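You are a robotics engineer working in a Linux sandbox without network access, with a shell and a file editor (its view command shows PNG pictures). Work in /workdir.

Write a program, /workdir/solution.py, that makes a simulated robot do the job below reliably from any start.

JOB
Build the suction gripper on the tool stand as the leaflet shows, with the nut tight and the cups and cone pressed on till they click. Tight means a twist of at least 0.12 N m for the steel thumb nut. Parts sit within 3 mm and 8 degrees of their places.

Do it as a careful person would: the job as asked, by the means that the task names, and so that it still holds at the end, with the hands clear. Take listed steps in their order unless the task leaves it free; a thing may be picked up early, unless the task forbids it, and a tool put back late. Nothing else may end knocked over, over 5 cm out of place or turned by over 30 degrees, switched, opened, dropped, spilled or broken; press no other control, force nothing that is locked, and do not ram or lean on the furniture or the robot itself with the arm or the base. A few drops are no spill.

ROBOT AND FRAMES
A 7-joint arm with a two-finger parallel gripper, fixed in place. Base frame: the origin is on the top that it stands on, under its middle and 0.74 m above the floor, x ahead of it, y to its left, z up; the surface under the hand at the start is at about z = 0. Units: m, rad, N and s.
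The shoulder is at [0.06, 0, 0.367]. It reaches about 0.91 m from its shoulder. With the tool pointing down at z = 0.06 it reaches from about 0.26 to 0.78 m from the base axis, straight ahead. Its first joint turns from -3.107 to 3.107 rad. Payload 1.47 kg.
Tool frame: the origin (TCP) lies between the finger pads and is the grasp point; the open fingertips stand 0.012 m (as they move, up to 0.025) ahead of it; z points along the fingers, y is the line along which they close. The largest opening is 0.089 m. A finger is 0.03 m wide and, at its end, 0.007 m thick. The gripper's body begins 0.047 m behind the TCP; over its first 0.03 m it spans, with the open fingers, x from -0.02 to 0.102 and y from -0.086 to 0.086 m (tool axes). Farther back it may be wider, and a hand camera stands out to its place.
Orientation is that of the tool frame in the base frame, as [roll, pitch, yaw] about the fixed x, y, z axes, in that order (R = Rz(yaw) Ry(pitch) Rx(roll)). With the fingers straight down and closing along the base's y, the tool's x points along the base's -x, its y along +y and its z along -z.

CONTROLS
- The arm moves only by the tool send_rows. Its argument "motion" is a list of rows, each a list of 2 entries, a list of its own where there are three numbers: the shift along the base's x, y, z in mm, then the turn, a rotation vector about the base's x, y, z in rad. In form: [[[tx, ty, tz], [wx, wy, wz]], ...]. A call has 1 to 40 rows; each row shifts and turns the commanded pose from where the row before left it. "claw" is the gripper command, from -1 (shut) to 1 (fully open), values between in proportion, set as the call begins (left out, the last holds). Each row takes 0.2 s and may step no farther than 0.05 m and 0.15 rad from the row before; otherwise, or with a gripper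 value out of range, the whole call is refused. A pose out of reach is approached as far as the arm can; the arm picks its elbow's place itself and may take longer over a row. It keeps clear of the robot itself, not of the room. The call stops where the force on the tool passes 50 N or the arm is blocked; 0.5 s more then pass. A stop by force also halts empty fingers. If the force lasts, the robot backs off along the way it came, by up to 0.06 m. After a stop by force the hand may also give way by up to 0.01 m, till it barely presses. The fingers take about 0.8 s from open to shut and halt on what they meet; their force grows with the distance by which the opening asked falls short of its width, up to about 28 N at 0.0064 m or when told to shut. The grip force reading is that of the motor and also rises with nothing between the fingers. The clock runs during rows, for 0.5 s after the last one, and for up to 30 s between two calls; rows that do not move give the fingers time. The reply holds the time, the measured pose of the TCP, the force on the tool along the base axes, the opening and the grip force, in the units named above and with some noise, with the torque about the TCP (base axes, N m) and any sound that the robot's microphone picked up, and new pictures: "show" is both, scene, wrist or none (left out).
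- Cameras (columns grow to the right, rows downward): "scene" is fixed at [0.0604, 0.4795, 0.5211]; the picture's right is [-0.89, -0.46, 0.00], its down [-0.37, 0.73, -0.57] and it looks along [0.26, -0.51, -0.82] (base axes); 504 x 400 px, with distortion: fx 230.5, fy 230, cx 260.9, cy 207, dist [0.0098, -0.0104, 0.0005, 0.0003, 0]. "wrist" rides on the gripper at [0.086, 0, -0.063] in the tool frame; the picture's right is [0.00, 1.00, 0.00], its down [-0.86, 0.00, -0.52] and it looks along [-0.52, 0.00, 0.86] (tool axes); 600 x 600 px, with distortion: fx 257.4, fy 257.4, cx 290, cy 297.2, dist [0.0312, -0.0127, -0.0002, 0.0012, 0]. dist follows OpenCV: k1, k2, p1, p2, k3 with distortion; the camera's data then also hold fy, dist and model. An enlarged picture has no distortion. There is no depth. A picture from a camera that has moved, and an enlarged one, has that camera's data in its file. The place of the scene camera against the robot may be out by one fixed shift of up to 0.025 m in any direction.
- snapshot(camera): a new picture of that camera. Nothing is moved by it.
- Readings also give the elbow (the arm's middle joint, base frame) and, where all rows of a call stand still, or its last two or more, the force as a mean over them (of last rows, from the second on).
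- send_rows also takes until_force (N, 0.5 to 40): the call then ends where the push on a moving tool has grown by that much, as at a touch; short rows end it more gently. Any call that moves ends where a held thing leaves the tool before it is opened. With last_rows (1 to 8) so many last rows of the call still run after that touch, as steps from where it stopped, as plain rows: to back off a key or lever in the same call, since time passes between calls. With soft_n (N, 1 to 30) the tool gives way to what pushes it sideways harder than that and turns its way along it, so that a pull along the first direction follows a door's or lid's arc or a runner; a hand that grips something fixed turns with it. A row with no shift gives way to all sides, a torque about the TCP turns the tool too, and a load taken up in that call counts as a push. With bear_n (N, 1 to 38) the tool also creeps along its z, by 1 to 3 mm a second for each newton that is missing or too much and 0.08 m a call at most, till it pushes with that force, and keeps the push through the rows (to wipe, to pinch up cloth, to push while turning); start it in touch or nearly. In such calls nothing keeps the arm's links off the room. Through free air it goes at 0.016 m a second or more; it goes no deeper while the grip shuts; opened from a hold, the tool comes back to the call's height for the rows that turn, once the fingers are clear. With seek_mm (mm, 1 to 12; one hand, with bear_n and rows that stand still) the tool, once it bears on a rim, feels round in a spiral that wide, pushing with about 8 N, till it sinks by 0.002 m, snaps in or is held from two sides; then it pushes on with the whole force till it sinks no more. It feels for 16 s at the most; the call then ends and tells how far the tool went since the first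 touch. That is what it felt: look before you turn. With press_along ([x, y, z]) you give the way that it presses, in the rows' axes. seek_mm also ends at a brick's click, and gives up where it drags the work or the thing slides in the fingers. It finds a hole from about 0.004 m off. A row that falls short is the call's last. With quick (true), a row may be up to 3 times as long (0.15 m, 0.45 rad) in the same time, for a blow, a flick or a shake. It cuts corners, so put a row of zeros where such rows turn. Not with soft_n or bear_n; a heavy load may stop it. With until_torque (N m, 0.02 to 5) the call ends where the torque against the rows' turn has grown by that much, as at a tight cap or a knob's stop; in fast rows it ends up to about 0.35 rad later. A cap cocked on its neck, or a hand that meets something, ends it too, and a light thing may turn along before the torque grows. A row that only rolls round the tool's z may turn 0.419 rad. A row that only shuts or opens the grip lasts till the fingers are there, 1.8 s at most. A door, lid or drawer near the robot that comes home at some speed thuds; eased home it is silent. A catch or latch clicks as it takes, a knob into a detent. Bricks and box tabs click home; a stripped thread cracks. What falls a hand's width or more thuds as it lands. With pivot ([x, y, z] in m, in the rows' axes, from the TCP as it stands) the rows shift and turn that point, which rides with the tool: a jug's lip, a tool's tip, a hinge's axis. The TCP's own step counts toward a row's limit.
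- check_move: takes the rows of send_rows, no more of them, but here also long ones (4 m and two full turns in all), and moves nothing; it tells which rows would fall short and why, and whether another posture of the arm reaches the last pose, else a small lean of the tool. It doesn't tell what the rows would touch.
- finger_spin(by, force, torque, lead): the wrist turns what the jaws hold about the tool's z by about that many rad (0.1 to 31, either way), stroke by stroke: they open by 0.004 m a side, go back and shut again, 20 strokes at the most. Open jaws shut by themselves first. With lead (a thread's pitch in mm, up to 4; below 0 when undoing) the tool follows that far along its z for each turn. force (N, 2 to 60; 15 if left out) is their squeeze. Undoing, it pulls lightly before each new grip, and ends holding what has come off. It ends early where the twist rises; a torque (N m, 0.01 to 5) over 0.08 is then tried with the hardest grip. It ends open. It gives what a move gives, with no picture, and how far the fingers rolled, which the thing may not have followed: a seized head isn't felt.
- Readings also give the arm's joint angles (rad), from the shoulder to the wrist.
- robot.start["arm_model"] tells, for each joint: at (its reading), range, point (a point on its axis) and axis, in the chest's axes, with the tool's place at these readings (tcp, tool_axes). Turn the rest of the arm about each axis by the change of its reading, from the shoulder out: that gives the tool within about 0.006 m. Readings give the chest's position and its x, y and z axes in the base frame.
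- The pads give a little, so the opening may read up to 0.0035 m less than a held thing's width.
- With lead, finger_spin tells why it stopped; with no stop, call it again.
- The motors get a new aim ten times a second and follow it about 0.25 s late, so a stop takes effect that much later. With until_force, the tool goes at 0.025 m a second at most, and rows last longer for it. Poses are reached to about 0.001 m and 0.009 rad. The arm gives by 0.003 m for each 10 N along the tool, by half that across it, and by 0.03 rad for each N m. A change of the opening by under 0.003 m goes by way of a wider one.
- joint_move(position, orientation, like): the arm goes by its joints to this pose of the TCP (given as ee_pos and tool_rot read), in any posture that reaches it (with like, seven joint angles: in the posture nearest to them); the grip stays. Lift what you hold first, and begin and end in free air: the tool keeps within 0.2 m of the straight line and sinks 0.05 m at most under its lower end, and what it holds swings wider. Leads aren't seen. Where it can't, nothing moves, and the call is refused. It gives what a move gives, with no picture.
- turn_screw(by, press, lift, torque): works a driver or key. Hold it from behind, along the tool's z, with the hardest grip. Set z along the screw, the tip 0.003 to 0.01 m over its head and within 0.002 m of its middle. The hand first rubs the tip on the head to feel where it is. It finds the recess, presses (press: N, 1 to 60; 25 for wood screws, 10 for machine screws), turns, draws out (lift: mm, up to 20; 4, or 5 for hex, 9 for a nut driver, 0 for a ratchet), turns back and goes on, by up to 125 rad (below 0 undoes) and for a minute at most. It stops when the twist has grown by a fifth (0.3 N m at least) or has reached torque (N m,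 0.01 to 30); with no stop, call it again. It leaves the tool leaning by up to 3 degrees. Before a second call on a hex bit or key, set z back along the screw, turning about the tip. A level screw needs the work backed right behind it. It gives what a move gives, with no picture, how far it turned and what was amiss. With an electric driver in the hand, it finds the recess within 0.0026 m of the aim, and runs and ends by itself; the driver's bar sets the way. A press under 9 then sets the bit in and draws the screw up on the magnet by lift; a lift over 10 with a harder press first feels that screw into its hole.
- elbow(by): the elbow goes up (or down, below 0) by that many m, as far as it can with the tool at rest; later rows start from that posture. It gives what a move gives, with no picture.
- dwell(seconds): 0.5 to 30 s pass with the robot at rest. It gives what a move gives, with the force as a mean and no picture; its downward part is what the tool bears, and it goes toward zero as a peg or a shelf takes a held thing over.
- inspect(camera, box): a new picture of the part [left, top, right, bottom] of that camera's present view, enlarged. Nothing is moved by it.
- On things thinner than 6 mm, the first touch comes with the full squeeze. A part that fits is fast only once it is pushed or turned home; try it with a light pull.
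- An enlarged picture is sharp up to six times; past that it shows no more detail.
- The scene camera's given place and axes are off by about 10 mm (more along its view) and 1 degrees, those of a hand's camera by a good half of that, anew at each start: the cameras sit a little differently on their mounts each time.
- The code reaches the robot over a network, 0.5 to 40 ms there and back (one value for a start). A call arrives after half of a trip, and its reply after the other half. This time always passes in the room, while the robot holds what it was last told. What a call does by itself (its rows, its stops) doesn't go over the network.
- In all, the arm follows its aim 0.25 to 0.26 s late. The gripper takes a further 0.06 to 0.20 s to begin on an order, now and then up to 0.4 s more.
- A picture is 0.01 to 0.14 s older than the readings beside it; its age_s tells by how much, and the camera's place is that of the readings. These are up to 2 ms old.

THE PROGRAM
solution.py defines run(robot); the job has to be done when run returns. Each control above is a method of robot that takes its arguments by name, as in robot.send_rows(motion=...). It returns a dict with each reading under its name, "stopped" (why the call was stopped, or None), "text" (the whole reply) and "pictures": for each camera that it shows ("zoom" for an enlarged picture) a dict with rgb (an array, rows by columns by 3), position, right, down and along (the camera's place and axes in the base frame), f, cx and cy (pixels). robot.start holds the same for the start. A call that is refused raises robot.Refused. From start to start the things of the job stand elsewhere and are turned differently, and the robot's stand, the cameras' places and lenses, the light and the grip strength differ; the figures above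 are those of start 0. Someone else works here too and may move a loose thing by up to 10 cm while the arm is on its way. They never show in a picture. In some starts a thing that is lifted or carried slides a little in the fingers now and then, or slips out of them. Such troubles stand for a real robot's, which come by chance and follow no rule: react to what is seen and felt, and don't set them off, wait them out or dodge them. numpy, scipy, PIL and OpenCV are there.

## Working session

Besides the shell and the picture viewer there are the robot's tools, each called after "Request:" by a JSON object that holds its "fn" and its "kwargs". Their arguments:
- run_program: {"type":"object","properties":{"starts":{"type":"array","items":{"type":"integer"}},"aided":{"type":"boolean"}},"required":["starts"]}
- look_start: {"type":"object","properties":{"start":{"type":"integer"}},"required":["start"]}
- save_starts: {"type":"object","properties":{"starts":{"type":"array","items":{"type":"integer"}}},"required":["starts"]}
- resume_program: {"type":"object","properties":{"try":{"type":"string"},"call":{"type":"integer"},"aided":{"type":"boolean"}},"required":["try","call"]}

Start 0 reads:
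clock: 0.0
ee_pos: [0.3181, 0.2398, 0.296]
tool_rot: [-3.142, 0.0, 3.141]
wrist_force: [0.5, -0.2, -0.7]
wrist_torque: [0.01, 0.02, 0.0]
grip_width: 0.0886
finger_force: 0.1
joint angles: [0.745, -0.363, 0.003, 2.494, 0.002, 1.009, -2.395]
elbow: [0.0188, -0.0375, 0.6609]
chest position: [-0.0001, 0.0002, 0.3671]
chest axes: [[1.0, 0.0, 0.0], [0.0, 1.0, 0.0], [0.0, 0.0, 1.0]]
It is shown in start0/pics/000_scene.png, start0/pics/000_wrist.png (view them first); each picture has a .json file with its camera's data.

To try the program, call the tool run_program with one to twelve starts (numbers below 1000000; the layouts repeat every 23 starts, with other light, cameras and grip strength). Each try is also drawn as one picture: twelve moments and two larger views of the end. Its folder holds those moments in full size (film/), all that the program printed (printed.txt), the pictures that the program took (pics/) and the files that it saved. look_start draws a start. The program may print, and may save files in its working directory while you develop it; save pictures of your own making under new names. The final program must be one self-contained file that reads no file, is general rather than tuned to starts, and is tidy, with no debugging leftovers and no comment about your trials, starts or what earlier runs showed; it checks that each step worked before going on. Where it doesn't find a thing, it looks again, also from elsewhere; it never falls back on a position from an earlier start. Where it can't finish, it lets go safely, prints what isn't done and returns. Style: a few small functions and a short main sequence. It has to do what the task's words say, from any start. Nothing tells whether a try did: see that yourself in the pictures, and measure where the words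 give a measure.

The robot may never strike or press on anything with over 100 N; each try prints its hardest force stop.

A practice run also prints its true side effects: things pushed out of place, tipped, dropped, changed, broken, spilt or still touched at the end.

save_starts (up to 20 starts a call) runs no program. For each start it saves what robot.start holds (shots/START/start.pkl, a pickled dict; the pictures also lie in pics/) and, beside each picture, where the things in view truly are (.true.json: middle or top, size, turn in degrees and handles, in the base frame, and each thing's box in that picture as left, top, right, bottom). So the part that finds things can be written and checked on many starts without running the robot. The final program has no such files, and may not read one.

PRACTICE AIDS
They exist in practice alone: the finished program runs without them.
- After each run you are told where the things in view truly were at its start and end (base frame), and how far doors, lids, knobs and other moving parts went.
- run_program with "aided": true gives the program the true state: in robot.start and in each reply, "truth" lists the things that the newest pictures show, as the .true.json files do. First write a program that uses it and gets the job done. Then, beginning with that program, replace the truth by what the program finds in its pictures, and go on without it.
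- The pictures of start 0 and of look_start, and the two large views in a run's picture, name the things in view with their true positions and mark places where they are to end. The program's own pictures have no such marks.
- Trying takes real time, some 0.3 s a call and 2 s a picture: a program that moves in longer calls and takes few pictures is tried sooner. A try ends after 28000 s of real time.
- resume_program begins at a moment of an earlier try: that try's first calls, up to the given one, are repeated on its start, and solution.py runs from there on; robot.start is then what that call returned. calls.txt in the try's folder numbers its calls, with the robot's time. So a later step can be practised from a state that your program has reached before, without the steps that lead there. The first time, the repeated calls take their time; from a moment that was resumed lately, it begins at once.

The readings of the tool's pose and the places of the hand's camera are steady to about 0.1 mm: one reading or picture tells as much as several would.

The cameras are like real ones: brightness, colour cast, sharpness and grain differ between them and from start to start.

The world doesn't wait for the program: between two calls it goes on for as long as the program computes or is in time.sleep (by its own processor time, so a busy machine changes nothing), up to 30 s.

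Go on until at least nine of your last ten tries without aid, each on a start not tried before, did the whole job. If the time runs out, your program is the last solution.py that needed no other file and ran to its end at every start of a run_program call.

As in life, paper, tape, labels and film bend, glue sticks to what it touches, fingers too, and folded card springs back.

```bash
cd /workdir; ls -laR . | head -50; cat start0/pics/*.json; nproc; python3 -V
```

```text
.:
total 16
drwxr-xr-x  4 agent agent 4096 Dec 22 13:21 .
drwxr-xr-x 22 root  root  4096 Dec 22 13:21 ..
drwxr-xr-x  2 agent agent 4096 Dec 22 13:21 pics
drwxr-xr-x  3 agent agent 4096 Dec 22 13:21 start0

./pics:
total 8
drwxr-xr-x 2 agent agent 4096 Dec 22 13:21 .
drwxr-xr-x 4 agent agent 4096 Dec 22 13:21 ..

./start0:
total 12
drwxr-xr-x 3 agent agent 4096 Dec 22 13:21 .
drwxr-xr-x 4 agent agent 4096 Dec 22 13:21 ..
drwxr-xr-x 2 agent agent 4096 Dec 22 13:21 pics

./start0/pics:
total 696
drwxr-xr-x 2 agent agent   4096 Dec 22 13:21 .
drwxr-xr-x 3 agent agent   4096 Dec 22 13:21 ..
-rw-r--r-- 1 agent agent    277 Jan  1  1970 000_scene.json
-rw-r--r-- 1 agent agent 270078 Jan  1  1970 000_scene.png
-rw-r--r-- 1 agent agent    272 Jan  1  1970 000_wrist.json
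-rw-r--r-- 1 agent agent 425634 Jan  1  1970 000_wrist.png
{"position": [0.0604, 0.4795, 0.5211], "right": [-0.8903, -0.4555, 0.0], "down": [-0.3737, 0.7305, -0.5716], "along": [0.2603, -0.5089, -0.8205], "f": 230.5, "cx": 260.9, "cy": 207.0, "fy": 230.0, "dist": [0.0098, -0.0104, 0.0005, 0.0003, 0], "model": "radial", "age_s": 0.083}{"position": [0.2324, 0.2396, 0.3594], "right": [0.0002, 1.0, 0.0], "down": [0.8558, -0.0002, 0.5172], "along": [0.5172, -0.0001, -0.8558], "f": 257.4, "cx": 290.0, "cy": 297.2, "fy": 257.4, "dist": [0.0312, -0.0127, -0.0002, 0.0012, 0], "model": "radial", "age_s": 0.054}2
Python 3.13.15
```

View /workdir/start0/pics/000_scene.png

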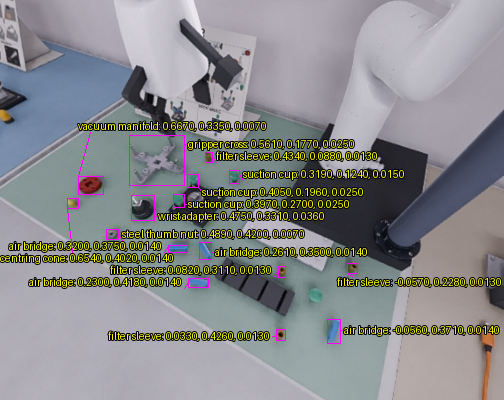

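View /workdir/start0/pics/000_wrist.png

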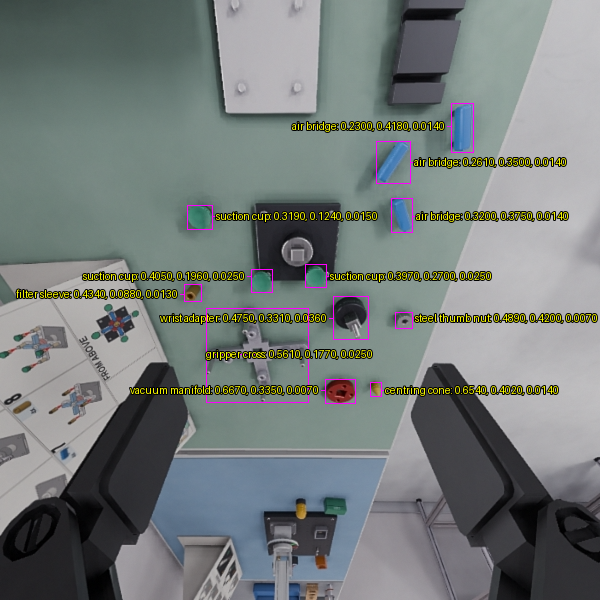

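Request:
{"fn": "save_starts", "kwargs": {"starts": [0,1,2,3,4,5,6,7,8,9,10,11,12,13,14,15,16,17,18,19]}}

```text
shots/0: start.pkl, pics/000_scene.true.json, pics/000_wrist.true.json
shots/1: start.pkl, pics/000_scene.true.json, pics/000_wrist.true.json
shots/2: start.pkl, pics/000_scene.true.json, pics/000_wrist.true.json
shots/3: start.pkl, pics/000_scene.true.json, pics/000_wrist.true.json
shots/4: start.pkl, pics/000_scene.true.json, pics/000_wrist.true.json
shots/5: start.pkl, pics/000_scene.true.json, pics/000_wrist.true.json
shots/6: start.pkl, pics/000_scene.true.json, pics/000_wrist.true.json
shots/7: start.pkl, pics/000_scene.true.json, pics/000_wrist.true.json
shots/8: start.pkl, pics/000_scene.true.json, pics/000_wrist.true.json
shots/9: start.pkl, pics/000_scene.true.json, pics/000_wrist.true.json
shots/10: start.pkl, pics/000_scene.true.json, pics/000_wrist.true.json
shots/11: start.pkl, pics/000_scene.true.json, pics/000_wrist.true.json
shots/12: start.pkl, pics/000_scene.true.json, pics/000_wrist.true.json
shots/13: start.pkl, pics/000_scene.true.json, pics/000_wrist.true.json
shots/14: start.pkl, pics/000_scene.true.json, pics/000_wrist.true.json
shots/15: start.pkl, pics/000_scene.true.json, pics/000_wrist.true.json
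shots/16: start.pkl, pics/000_scene.true.json, pics/000_wrist.true.json
shots/17: start.pkl, pics/000_scene.true.json, pics/000_wrist.true.json
shots/18: start.pkl, pics/000_scene.true.json, pics/000_wrist.true.json
shots/19: start.pkl, pics/000_scene.true.json, pics/000_wrist.true.json
```

Request:
{"fn": "look_start", "kwargs": {"start": 1}}

```text
clock: 0.0
ee_pos: [0.302, -0.4142, 0.3363]
tool_rot: [3.141, 0.0, 3.141]
wrist_force: [-0.4, -0.8, 0.4]
wrist_torque: [-0.01, 0.01, -0.03]
grip_width: 0.0889
finger_force: 0.0
joint angles: [-1.049, 0.028, 0.007, 1.983, 0.0, 1.131, 2.1]
elbow: [0.0914, -0.0531, 0.6596]
chest position: [-0.0001, 0.0, 0.367]
chest axes: [[1.0, 0.0, 0.0], [0.0, 1.0, 0.0], [0.0, 0.0, 1.0]]
pictures: runs/002_start1/pics/000_scene.png, runs/002_start1/pics/000_wrist.png
```

```bash
cd /workdir; ls -la shots/0 shots/0/pics; cat shots/0/pics/000_scene.true.json; echo; cat shots/0/pics/000_wrist.true.json; python3 -c "
import pickle
d=pickle.load(open('shots/0/start.pkl','rb'))
for k,v in d.items():
    if k=='pictures':
        for c,p in v.items(): print(c,{a:(b if a!='rgb' else b.shape) for a,b in p.items()})
    else: print(k,v)
"; pip list 2>/dev/null; free -g
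```

```text
shots/0:
total 1664
drwxr-xr-x  3 agent agent    4096 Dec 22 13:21 .
drwxr-xr-x 22 agent agent    4096 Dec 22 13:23 ..
drwxr-xr-x  2 agent agent    4096 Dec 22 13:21 pics
-rw-r--r--  1 agent agent 1687725 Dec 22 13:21 start.pkl

shots/0/pics:
total 684
drwxr-xr-x 2 agent agent   4096 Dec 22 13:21 .
drwxr-xr-x 3 agent agent   4096 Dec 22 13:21 ..
-rw-r--r-- 1 agent agent    277 Jan  1  1970 000_scene.json
-rw-r--r-- 1 agent agent 250390 Jan  1  1970 000_scene.png
-rw-r--r-- 1 agent agent   2771 Jan  1  1970 000_scene.true.json
-rw-r--r-- 1 agent agent    272 Jan  1  1970 000_wrist.json
-rw-r--r-- 1 agent agent 420293 Jan  1  1970 000_wrist.png
-rw-r--r-- 1 agent agent   2658 Jan  1  1970 000_wrist.true.json
{"time_s": 0.0, "things": [{"name": "wrist adapter", "centre": [0.475, 0.331, 0.036], "size": [0.05, 0.05, 0.071], "yaw": 120.0, "tilt": 0, "foot_top_z": [0.0, 0.071], "box": [131, 195, 154, 220]}, {"name": "gripper cross", "centre": [0.561, 0.177, 0.025], "size": [0.18, 0.18, 0.05], "yaw": -84.0, "tilt": 0, "foot_top_z": [0.0, 0.05], "box": [129, 135, 184, 185]}, {"name": "vacuum manifold", "centre": [0.667, 0.335, 0.007], "size": [0.056, 0.056, 0.013], "yaw": -11.0, "tilt": 0, "foot_top_z": [0.0, 0.013], "box": [78, 176, 103, 194]}, {"name": "filter sleeve", "centre": [0.033, 0.426, 0.013], "size": [0.016, 0.016, 0.026], "yaw": -150.0, "tilt": 0, "foot_top_z": [0.0, 0.026], "box": [276, 329, 285, 340]}, {"name": "air bridge", "centre": [0.23, 0.418, 0.014], "size": [0.042, 0.012, 0.027], "yaw": -163.0, "tilt": 0, "foot_top_z": [0.0, 0.027], "box": [188, 278, 208, 287]}, {"name": "filter sleeve", "centre": [0.434, 0.088, 0.013], "size": [0.016, 0.016, 0.026], "yaw": 82.0, "tilt": 0, "foot_top_z": [0.0, 0.026], "box": [205, 152, 212, 162]}, {"name": "air bridge",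 "centre": [0.261, 0.35, 0.014], "size": [0.042, 0.012, 0.027], "yaw": 152.0, "tilt": 0, "foot_top_z": [0.0, 0.027], "box": [199, 242, 211, 259]}, {"name": "filter sleeve", "centre": [-0.057, 0.228, 0.013], "size": [0.016, 0.016, 0.026], "yaw": 163.0, "tilt": 0, "foot_top_z": [0.0, 0.026], "box": [347, 263, 357, 273]}, {"name": "air bridge", "centre": [-0.056, 0.371, 0.014], "size": [0.042, 0.012, 0.027], "yaw": 88.0, "tilt": 0, "foot_top_z": [0.0, 0.027], "box": [327, 319, 340, 343]}, {"name": "filter sleeve", "centre": [0.082, 0.311, 0.013], "size": [0.016, 0.016, 0.026], "yaw": -78.0, "tilt": 0, "foot_top_z": [0.0, 0.026], "box": [278, 266, 285, 277]}, {"name": "air bridge", "centre": [0.32, 0.375, 0.014], "size": [0.042, 0.012, 0.027], "yaw": -152.0, "tilt": 0, "foot_top_z": [0.0, 0.027], "box": [168, 245, 187, 252]}, {"name": "steel thumb nut", "centre": [0.489, 0.42, 0.007], "size": [0.024, 0.024, 0.014], "yaw": 135.0, "tilt": 0, "foot_top_z": [0.0, 0.014], "box": [106, 229, 118, 239]}, {"name": "centring cone", "centre": [0.654, 0.402, 0.014], "size": [0.016, 0.016, 0.027], "yaw": 76.0, "tilt": 0, "foot_top_z": [0.0, 0.027], "box": [67, 198, 78, 208]}, {"name": "suction cup", "centre": [0.319, 0.124, 0.015], "size": [0.027, 0.027, 0.029], "yaw": 22.0, "tilt": 0, "foot_top_z": [0.0, 0.029], "box": [229, 170, 239, 183]}, {"name": "suction cup", "centre": [0.405, 0.196, 0.025], "size": [0.027, 0.027, 0.029], "yaw": -153.0, "tilt": 0, "foot_top_z": [0.01, 0.039], "box": [187, 174, 198, 187]}, {"name": "suction cup", "centre": [0.397, 0.27, 0.025], "size": [0.027, 0.027, 0.029], "yaw": 177.0, "tilt": 0, "foot_top_z": [0.01, 0.039], "box": [173, 194, 184, 207]}]}
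{"time_s": 0.0, "things": [{"name": "wrist adapter", "centre": [0.475, 0.331, 0.036], "size": [0.05, 0.05, 0.071], "yaw": 120.0, "tilt": 0, "foot_top_z": [0.0, 0.071], "box": [333, 296, 368, 339]}, {"name": "gripper cross", "centre": [0.561, 0.177, 0.025], "size": [0.18, 0.18, 0.05], "yaw": -84.0, "tilt": 0, "foot_top_z": [0.0, 0.05], "box": [206, 308, 308, 402]}, {"name": "vacuum manifold", "centre": [0.667, 0.335, 0.007], "size": [0.056, 0.056, 0.013], "yaw": -11.0, "tilt": 0, "foot_top_z": [0.0, 0.013], "box": [325, 379, 355, 403]}, {"name": "filter sleeve", "centre": [0.033, 0.426, 0.013], "size": [0.016, 0.016, 0.026], "yaw": -150.0, "tilt": 0, "foot_top_z": [0.0, 0.026]}, {"name": "air bridge", "centre": [0.23, 0.418, 0.014], "size": [0.042, 0.012, 0.027], "yaw": -163.0, "tilt": 0, "foot_top_z": [0.0, 0.027], "box": [451, 103, 473, 152]}, {"name": "filter sleeve", "centre": [0.434, 0.088, 0.013], "size": [0.016, 0.016, 0.026], "yaw": 82.0, "tilt": 0, "foot_top_z": [0.0, 0.026], "box": [184, 284, 201, 301]}, {"name": "air bridge", "centre": [0.261, 0.35, 0.014], "size": [0.042, 0.012, 0.027], "yaw": 152.0, "tilt": 0, "foot_top_z": [0.0, 0.027], "box": [376, 141, 410, 183]}, {"name": "filter sleeve", "centre": [-0.057, 0.228, 0.013], "size": [0.016, 0.016, 0.026], "yaw": 163.0, "tilt": 0, "foot_top_z": [0.0, 0.026]}, {"name": "air bridge", "centre": [-0.056, 0.371, 0.014], "size": [0.042, 0.012, 0.027], "yaw": 88.0, "tilt": 0, "foot_top_z": [0.0, 0.027]}, {"name": "filter sleeve", "centre": [0.082, 0.311, 0.013], "size": [0.016, 0.016, 0.026], "yaw": -78.0, "tilt": 0, "foot_top_z": [0.0, 0.026]}, {"name": "air bridge", "centre": [0.32, 0.375, 0.014], "size": [0.042, 0.012, 0.027], "yaw": -152.0, "tilt": 0, "foot_top_z": [0.0, 0.027], "box": [391, 198, 412, 232]}, {"name":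 "steel thumb nut", "centre": [0.489, 0.42, 0.007], "size": [0.024, 0.024, 0.014], "yaw": 135.0, "tilt": 0, "foot_top_z": [0.0, 0.014], "box": [395, 312, 412, 328]}, {"name": "centring cone", "centre": [0.654, 0.402, 0.014], "size": [0.016, 0.016, 0.027], "yaw": 76.0, "tilt": 0, "foot_top_z": [0.0, 0.027], "box": [370, 382, 381, 396]}, {"name": "suction cup", "centre": [0.319, 0.124, 0.015], "size": [0.027, 0.027, 0.029], "yaw": 22.0, "tilt": 0, "foot_top_z": [0.0, 0.029], "box": [187, 205, 212, 229]}, {"name": "suction cup", "centre": [0.405, 0.196, 0.025], "size": [0.027, 0.027, 0.029], "yaw": -153.0, "tilt": 0, "foot_top_z": [0.01, 0.039], "box": [251, 269, 272, 292]}, {"name": "suction cup", "centre": [0.397, 0.27, 0.025], "size": [0.027, 0.027, 0.029], "yaw": 177.0, "tilt": 0, "foot_top_z": [0.01, 0.039], "box": [305, 264, 326, 287]}]}stopped None
text clock: 0.0
ee_pos: [0.3181, 0.2398, 0.296]
tool_rot: [-3.142, 0.0, 3.141]
wrist_force: [0.5, -0.2, -0.7]
wrist_torque: [0.01, 0.02, 0.0]
grip_width: 0.0886
finger_force: 0.1
joint angles: [0.745, -0.363, 0.003, 2.494, 0.002, 1.009, -2.395]
elbow: [0.0188, -0.0375, 0.6609]
chest position: [-0.0001, 0.0002, 0.3671]
chest axes: [[1.0, 0.0, 0.0], [0.0, 1.0, 0.0], [0.0, 0.0, 1.0]]
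clock 0.0
ee_pos [0.3181, 0.2398, 0.296]
tool_rot [-3.142, 0.0, 3.141]
wrist_force [0.5, -0.2, -0.7]
wrist_torque [0.01, 0.02, 0.0]
grip_width 0.0886
finger_force 0.1
joint angles [0.745, -0.363, 0.003, 2.494, 0.002, 1.009, -2.395]
elbow [0.0188, -0.0375, 0.6609]
chest position [-0.0001, 0.0002, 0.3671]
chest axes [[1.0, 0.0, 0.0], [0.0, 1.0, 0.0], [0.0, 0.0, 1.0]]
scene {'position': array([0.0604, 0.4795, 0.5211]), 'right': array([-0.8903, -0.4555,  0.    ]), 'down': array([-0.3737,  0.7305, -0.5716]), 'along': array([ 0.2603, -0.5089, -0.8205]), 'f': 230.5, 'cx': 260.9, 'cy': 207.0, 'fy': 230.0, 'dist': array([ 0.0098, -0.0104,  0.0005,  0.0003,  0.    ]), 'model': 'radial', 'age_s': 0.083, 'rgb': (400, 504, 3)}
wrist {'position': array([0.2324, 0.2396, 0.3594]), 'right': array([2.e-04, 1.e+00, 0.e+00]), 'down': array([ 8.558e-01, -2.000e-04,  5.172e-01]), 'along': array([ 5.172e-01, -1.000e-04, -8.558e-01]), 'f': 257.4, 'cx': 290.0, 'cy': 297.2, 'fy': 257.4, 'dist': array([ 0.0312, -0.0127, -0.0002,  0.0012,  0.    ]), 'model': 'radial', 'age_s': 0.054, 'rgb': (600, 600, 3)}
arm_model {'at': [0.74473, -0.3625, 0.00401, 2.49477, 0.00157, 1.00932, -2.39389], 'range': [[-3.05433, 3.05433], [-2.02458, 2.05949], [-3.05433, 3.05433], [-0.05236, 3.15905], [-3.05433, 3.05433], [-1.65806, 3.10669], [-3.05433, 3.05433]], 'point': [[0.06, 0.0, 0.0], [0.06, 0.0, 0.0], [-0.0164, -0.0704, 0.274], [0.0196, -0.037, 0.2926], [0.2623, 0.1883, 0.1758], [0.2623, 0.1883, 0.1758], [0.3181, 0.2399, 0.0788]], 'axis': [[0.0, 0.0, 1.0], [-0.6778, 0.7352, 0.0], [-0.2607, -0.2404, 0.935], [-0.6805, 0.7327, -0.0014], [0.6207, 0.5755, -0.5325], [-0.6799, 0.7333, -0.0001], [0.0, 0.0, -1.0]], 'slides': [False, False, False, False, False, False, False], 'tcp': [0.3181, 0.2399, -0.071], 'tool_axes': [[-1.0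, 0.0, 0.0], [0.0, 1.0, 0.0], [0.0, 0.0, -1.0]]}
               total        used        free      shared  buff/cache   available
Mem:               3           0           3           0           0           3
Swap:              0           0           0
```

View /workdir/runs/002_start1/pics/000_scene.png

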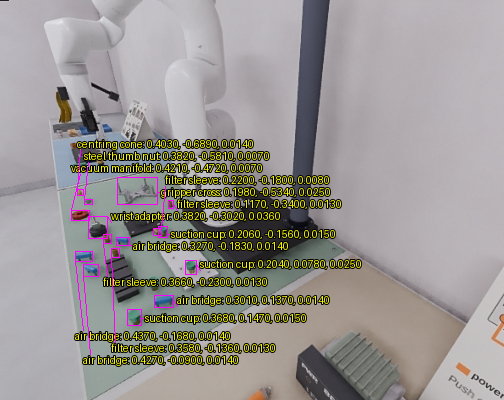

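View /workdir/runs/002_start1/pics/000_wrist.png

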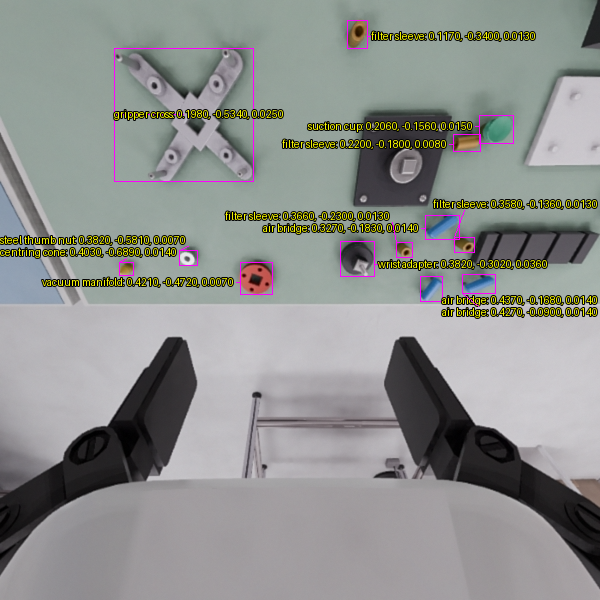

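Request:
{"fn": "save_starts", "kwargs": {"starts": [20,21,22,23,24,25,26,27,28,29,30,31,32,33,34,35,36,37,38,39]}}

```text
shots/20: start.pkl, pics/000_scene.true.json, pics/000_wrist.true.json
shots/21: start.pkl, pics/000_scene.true.json, pics/000_wrist.true.json
shots/22: start.pkl, pics/000_scene.true.json, pics/000_wrist.true.json
shots/23: start.pkl, pics/000_scene.true.json, pics/000_wrist.true.json
shots/24: start.pkl, pics/000_scene.true.json, pics/000_wrist.true.json
shots/25: start.pkl, pics/000_scene.true.json, pics/000_wrist.true.json
shots/26: start.pkl, pics/000_scene.true.json, pics/000_wrist.true.json
shots/27: start.pkl, pics/000_scene.true.json, pics/000_wrist.true.json
shots/28: start.pkl, pics/000_scene.true.json, pics/000_wrist.true.json
shots/29: start.pkl, pics/000_scene.true.json, pics/000_wrist.true.json
shots/30: start.pkl, pics/000_scene.true.json, pics/000_wrist.true.json
shots/31: start.pkl, pics/000_scene.true.json, pics/000_wrist.true.json
shots/32: start.pkl, pics/000_scene.true.json, pics/000_wrist.true.json
shots/33: start.pkl, pics/000_scene.true.json, pics/000_wrist.true.json
shots/34: start.pkl, pics/000_scene.true.json, pics/000_wrist.true.json
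shots/35: start.pkl, pics/000_scene.true.json, pics/000_wrist.true.json
shots/36: start.pkl, pics/000_scene.true.json, pics/000_wrist.true.json
shots/37: start.pkl, pics/000_scene.true.json, pics/000_wrist.true.json
shots/38: start.pkl, pics/000_scene.true.json, pics/000_wrist.true.json
shots/39: start.pkl, pics/000_scene.true.json, pics/000_wrist.true.json
```

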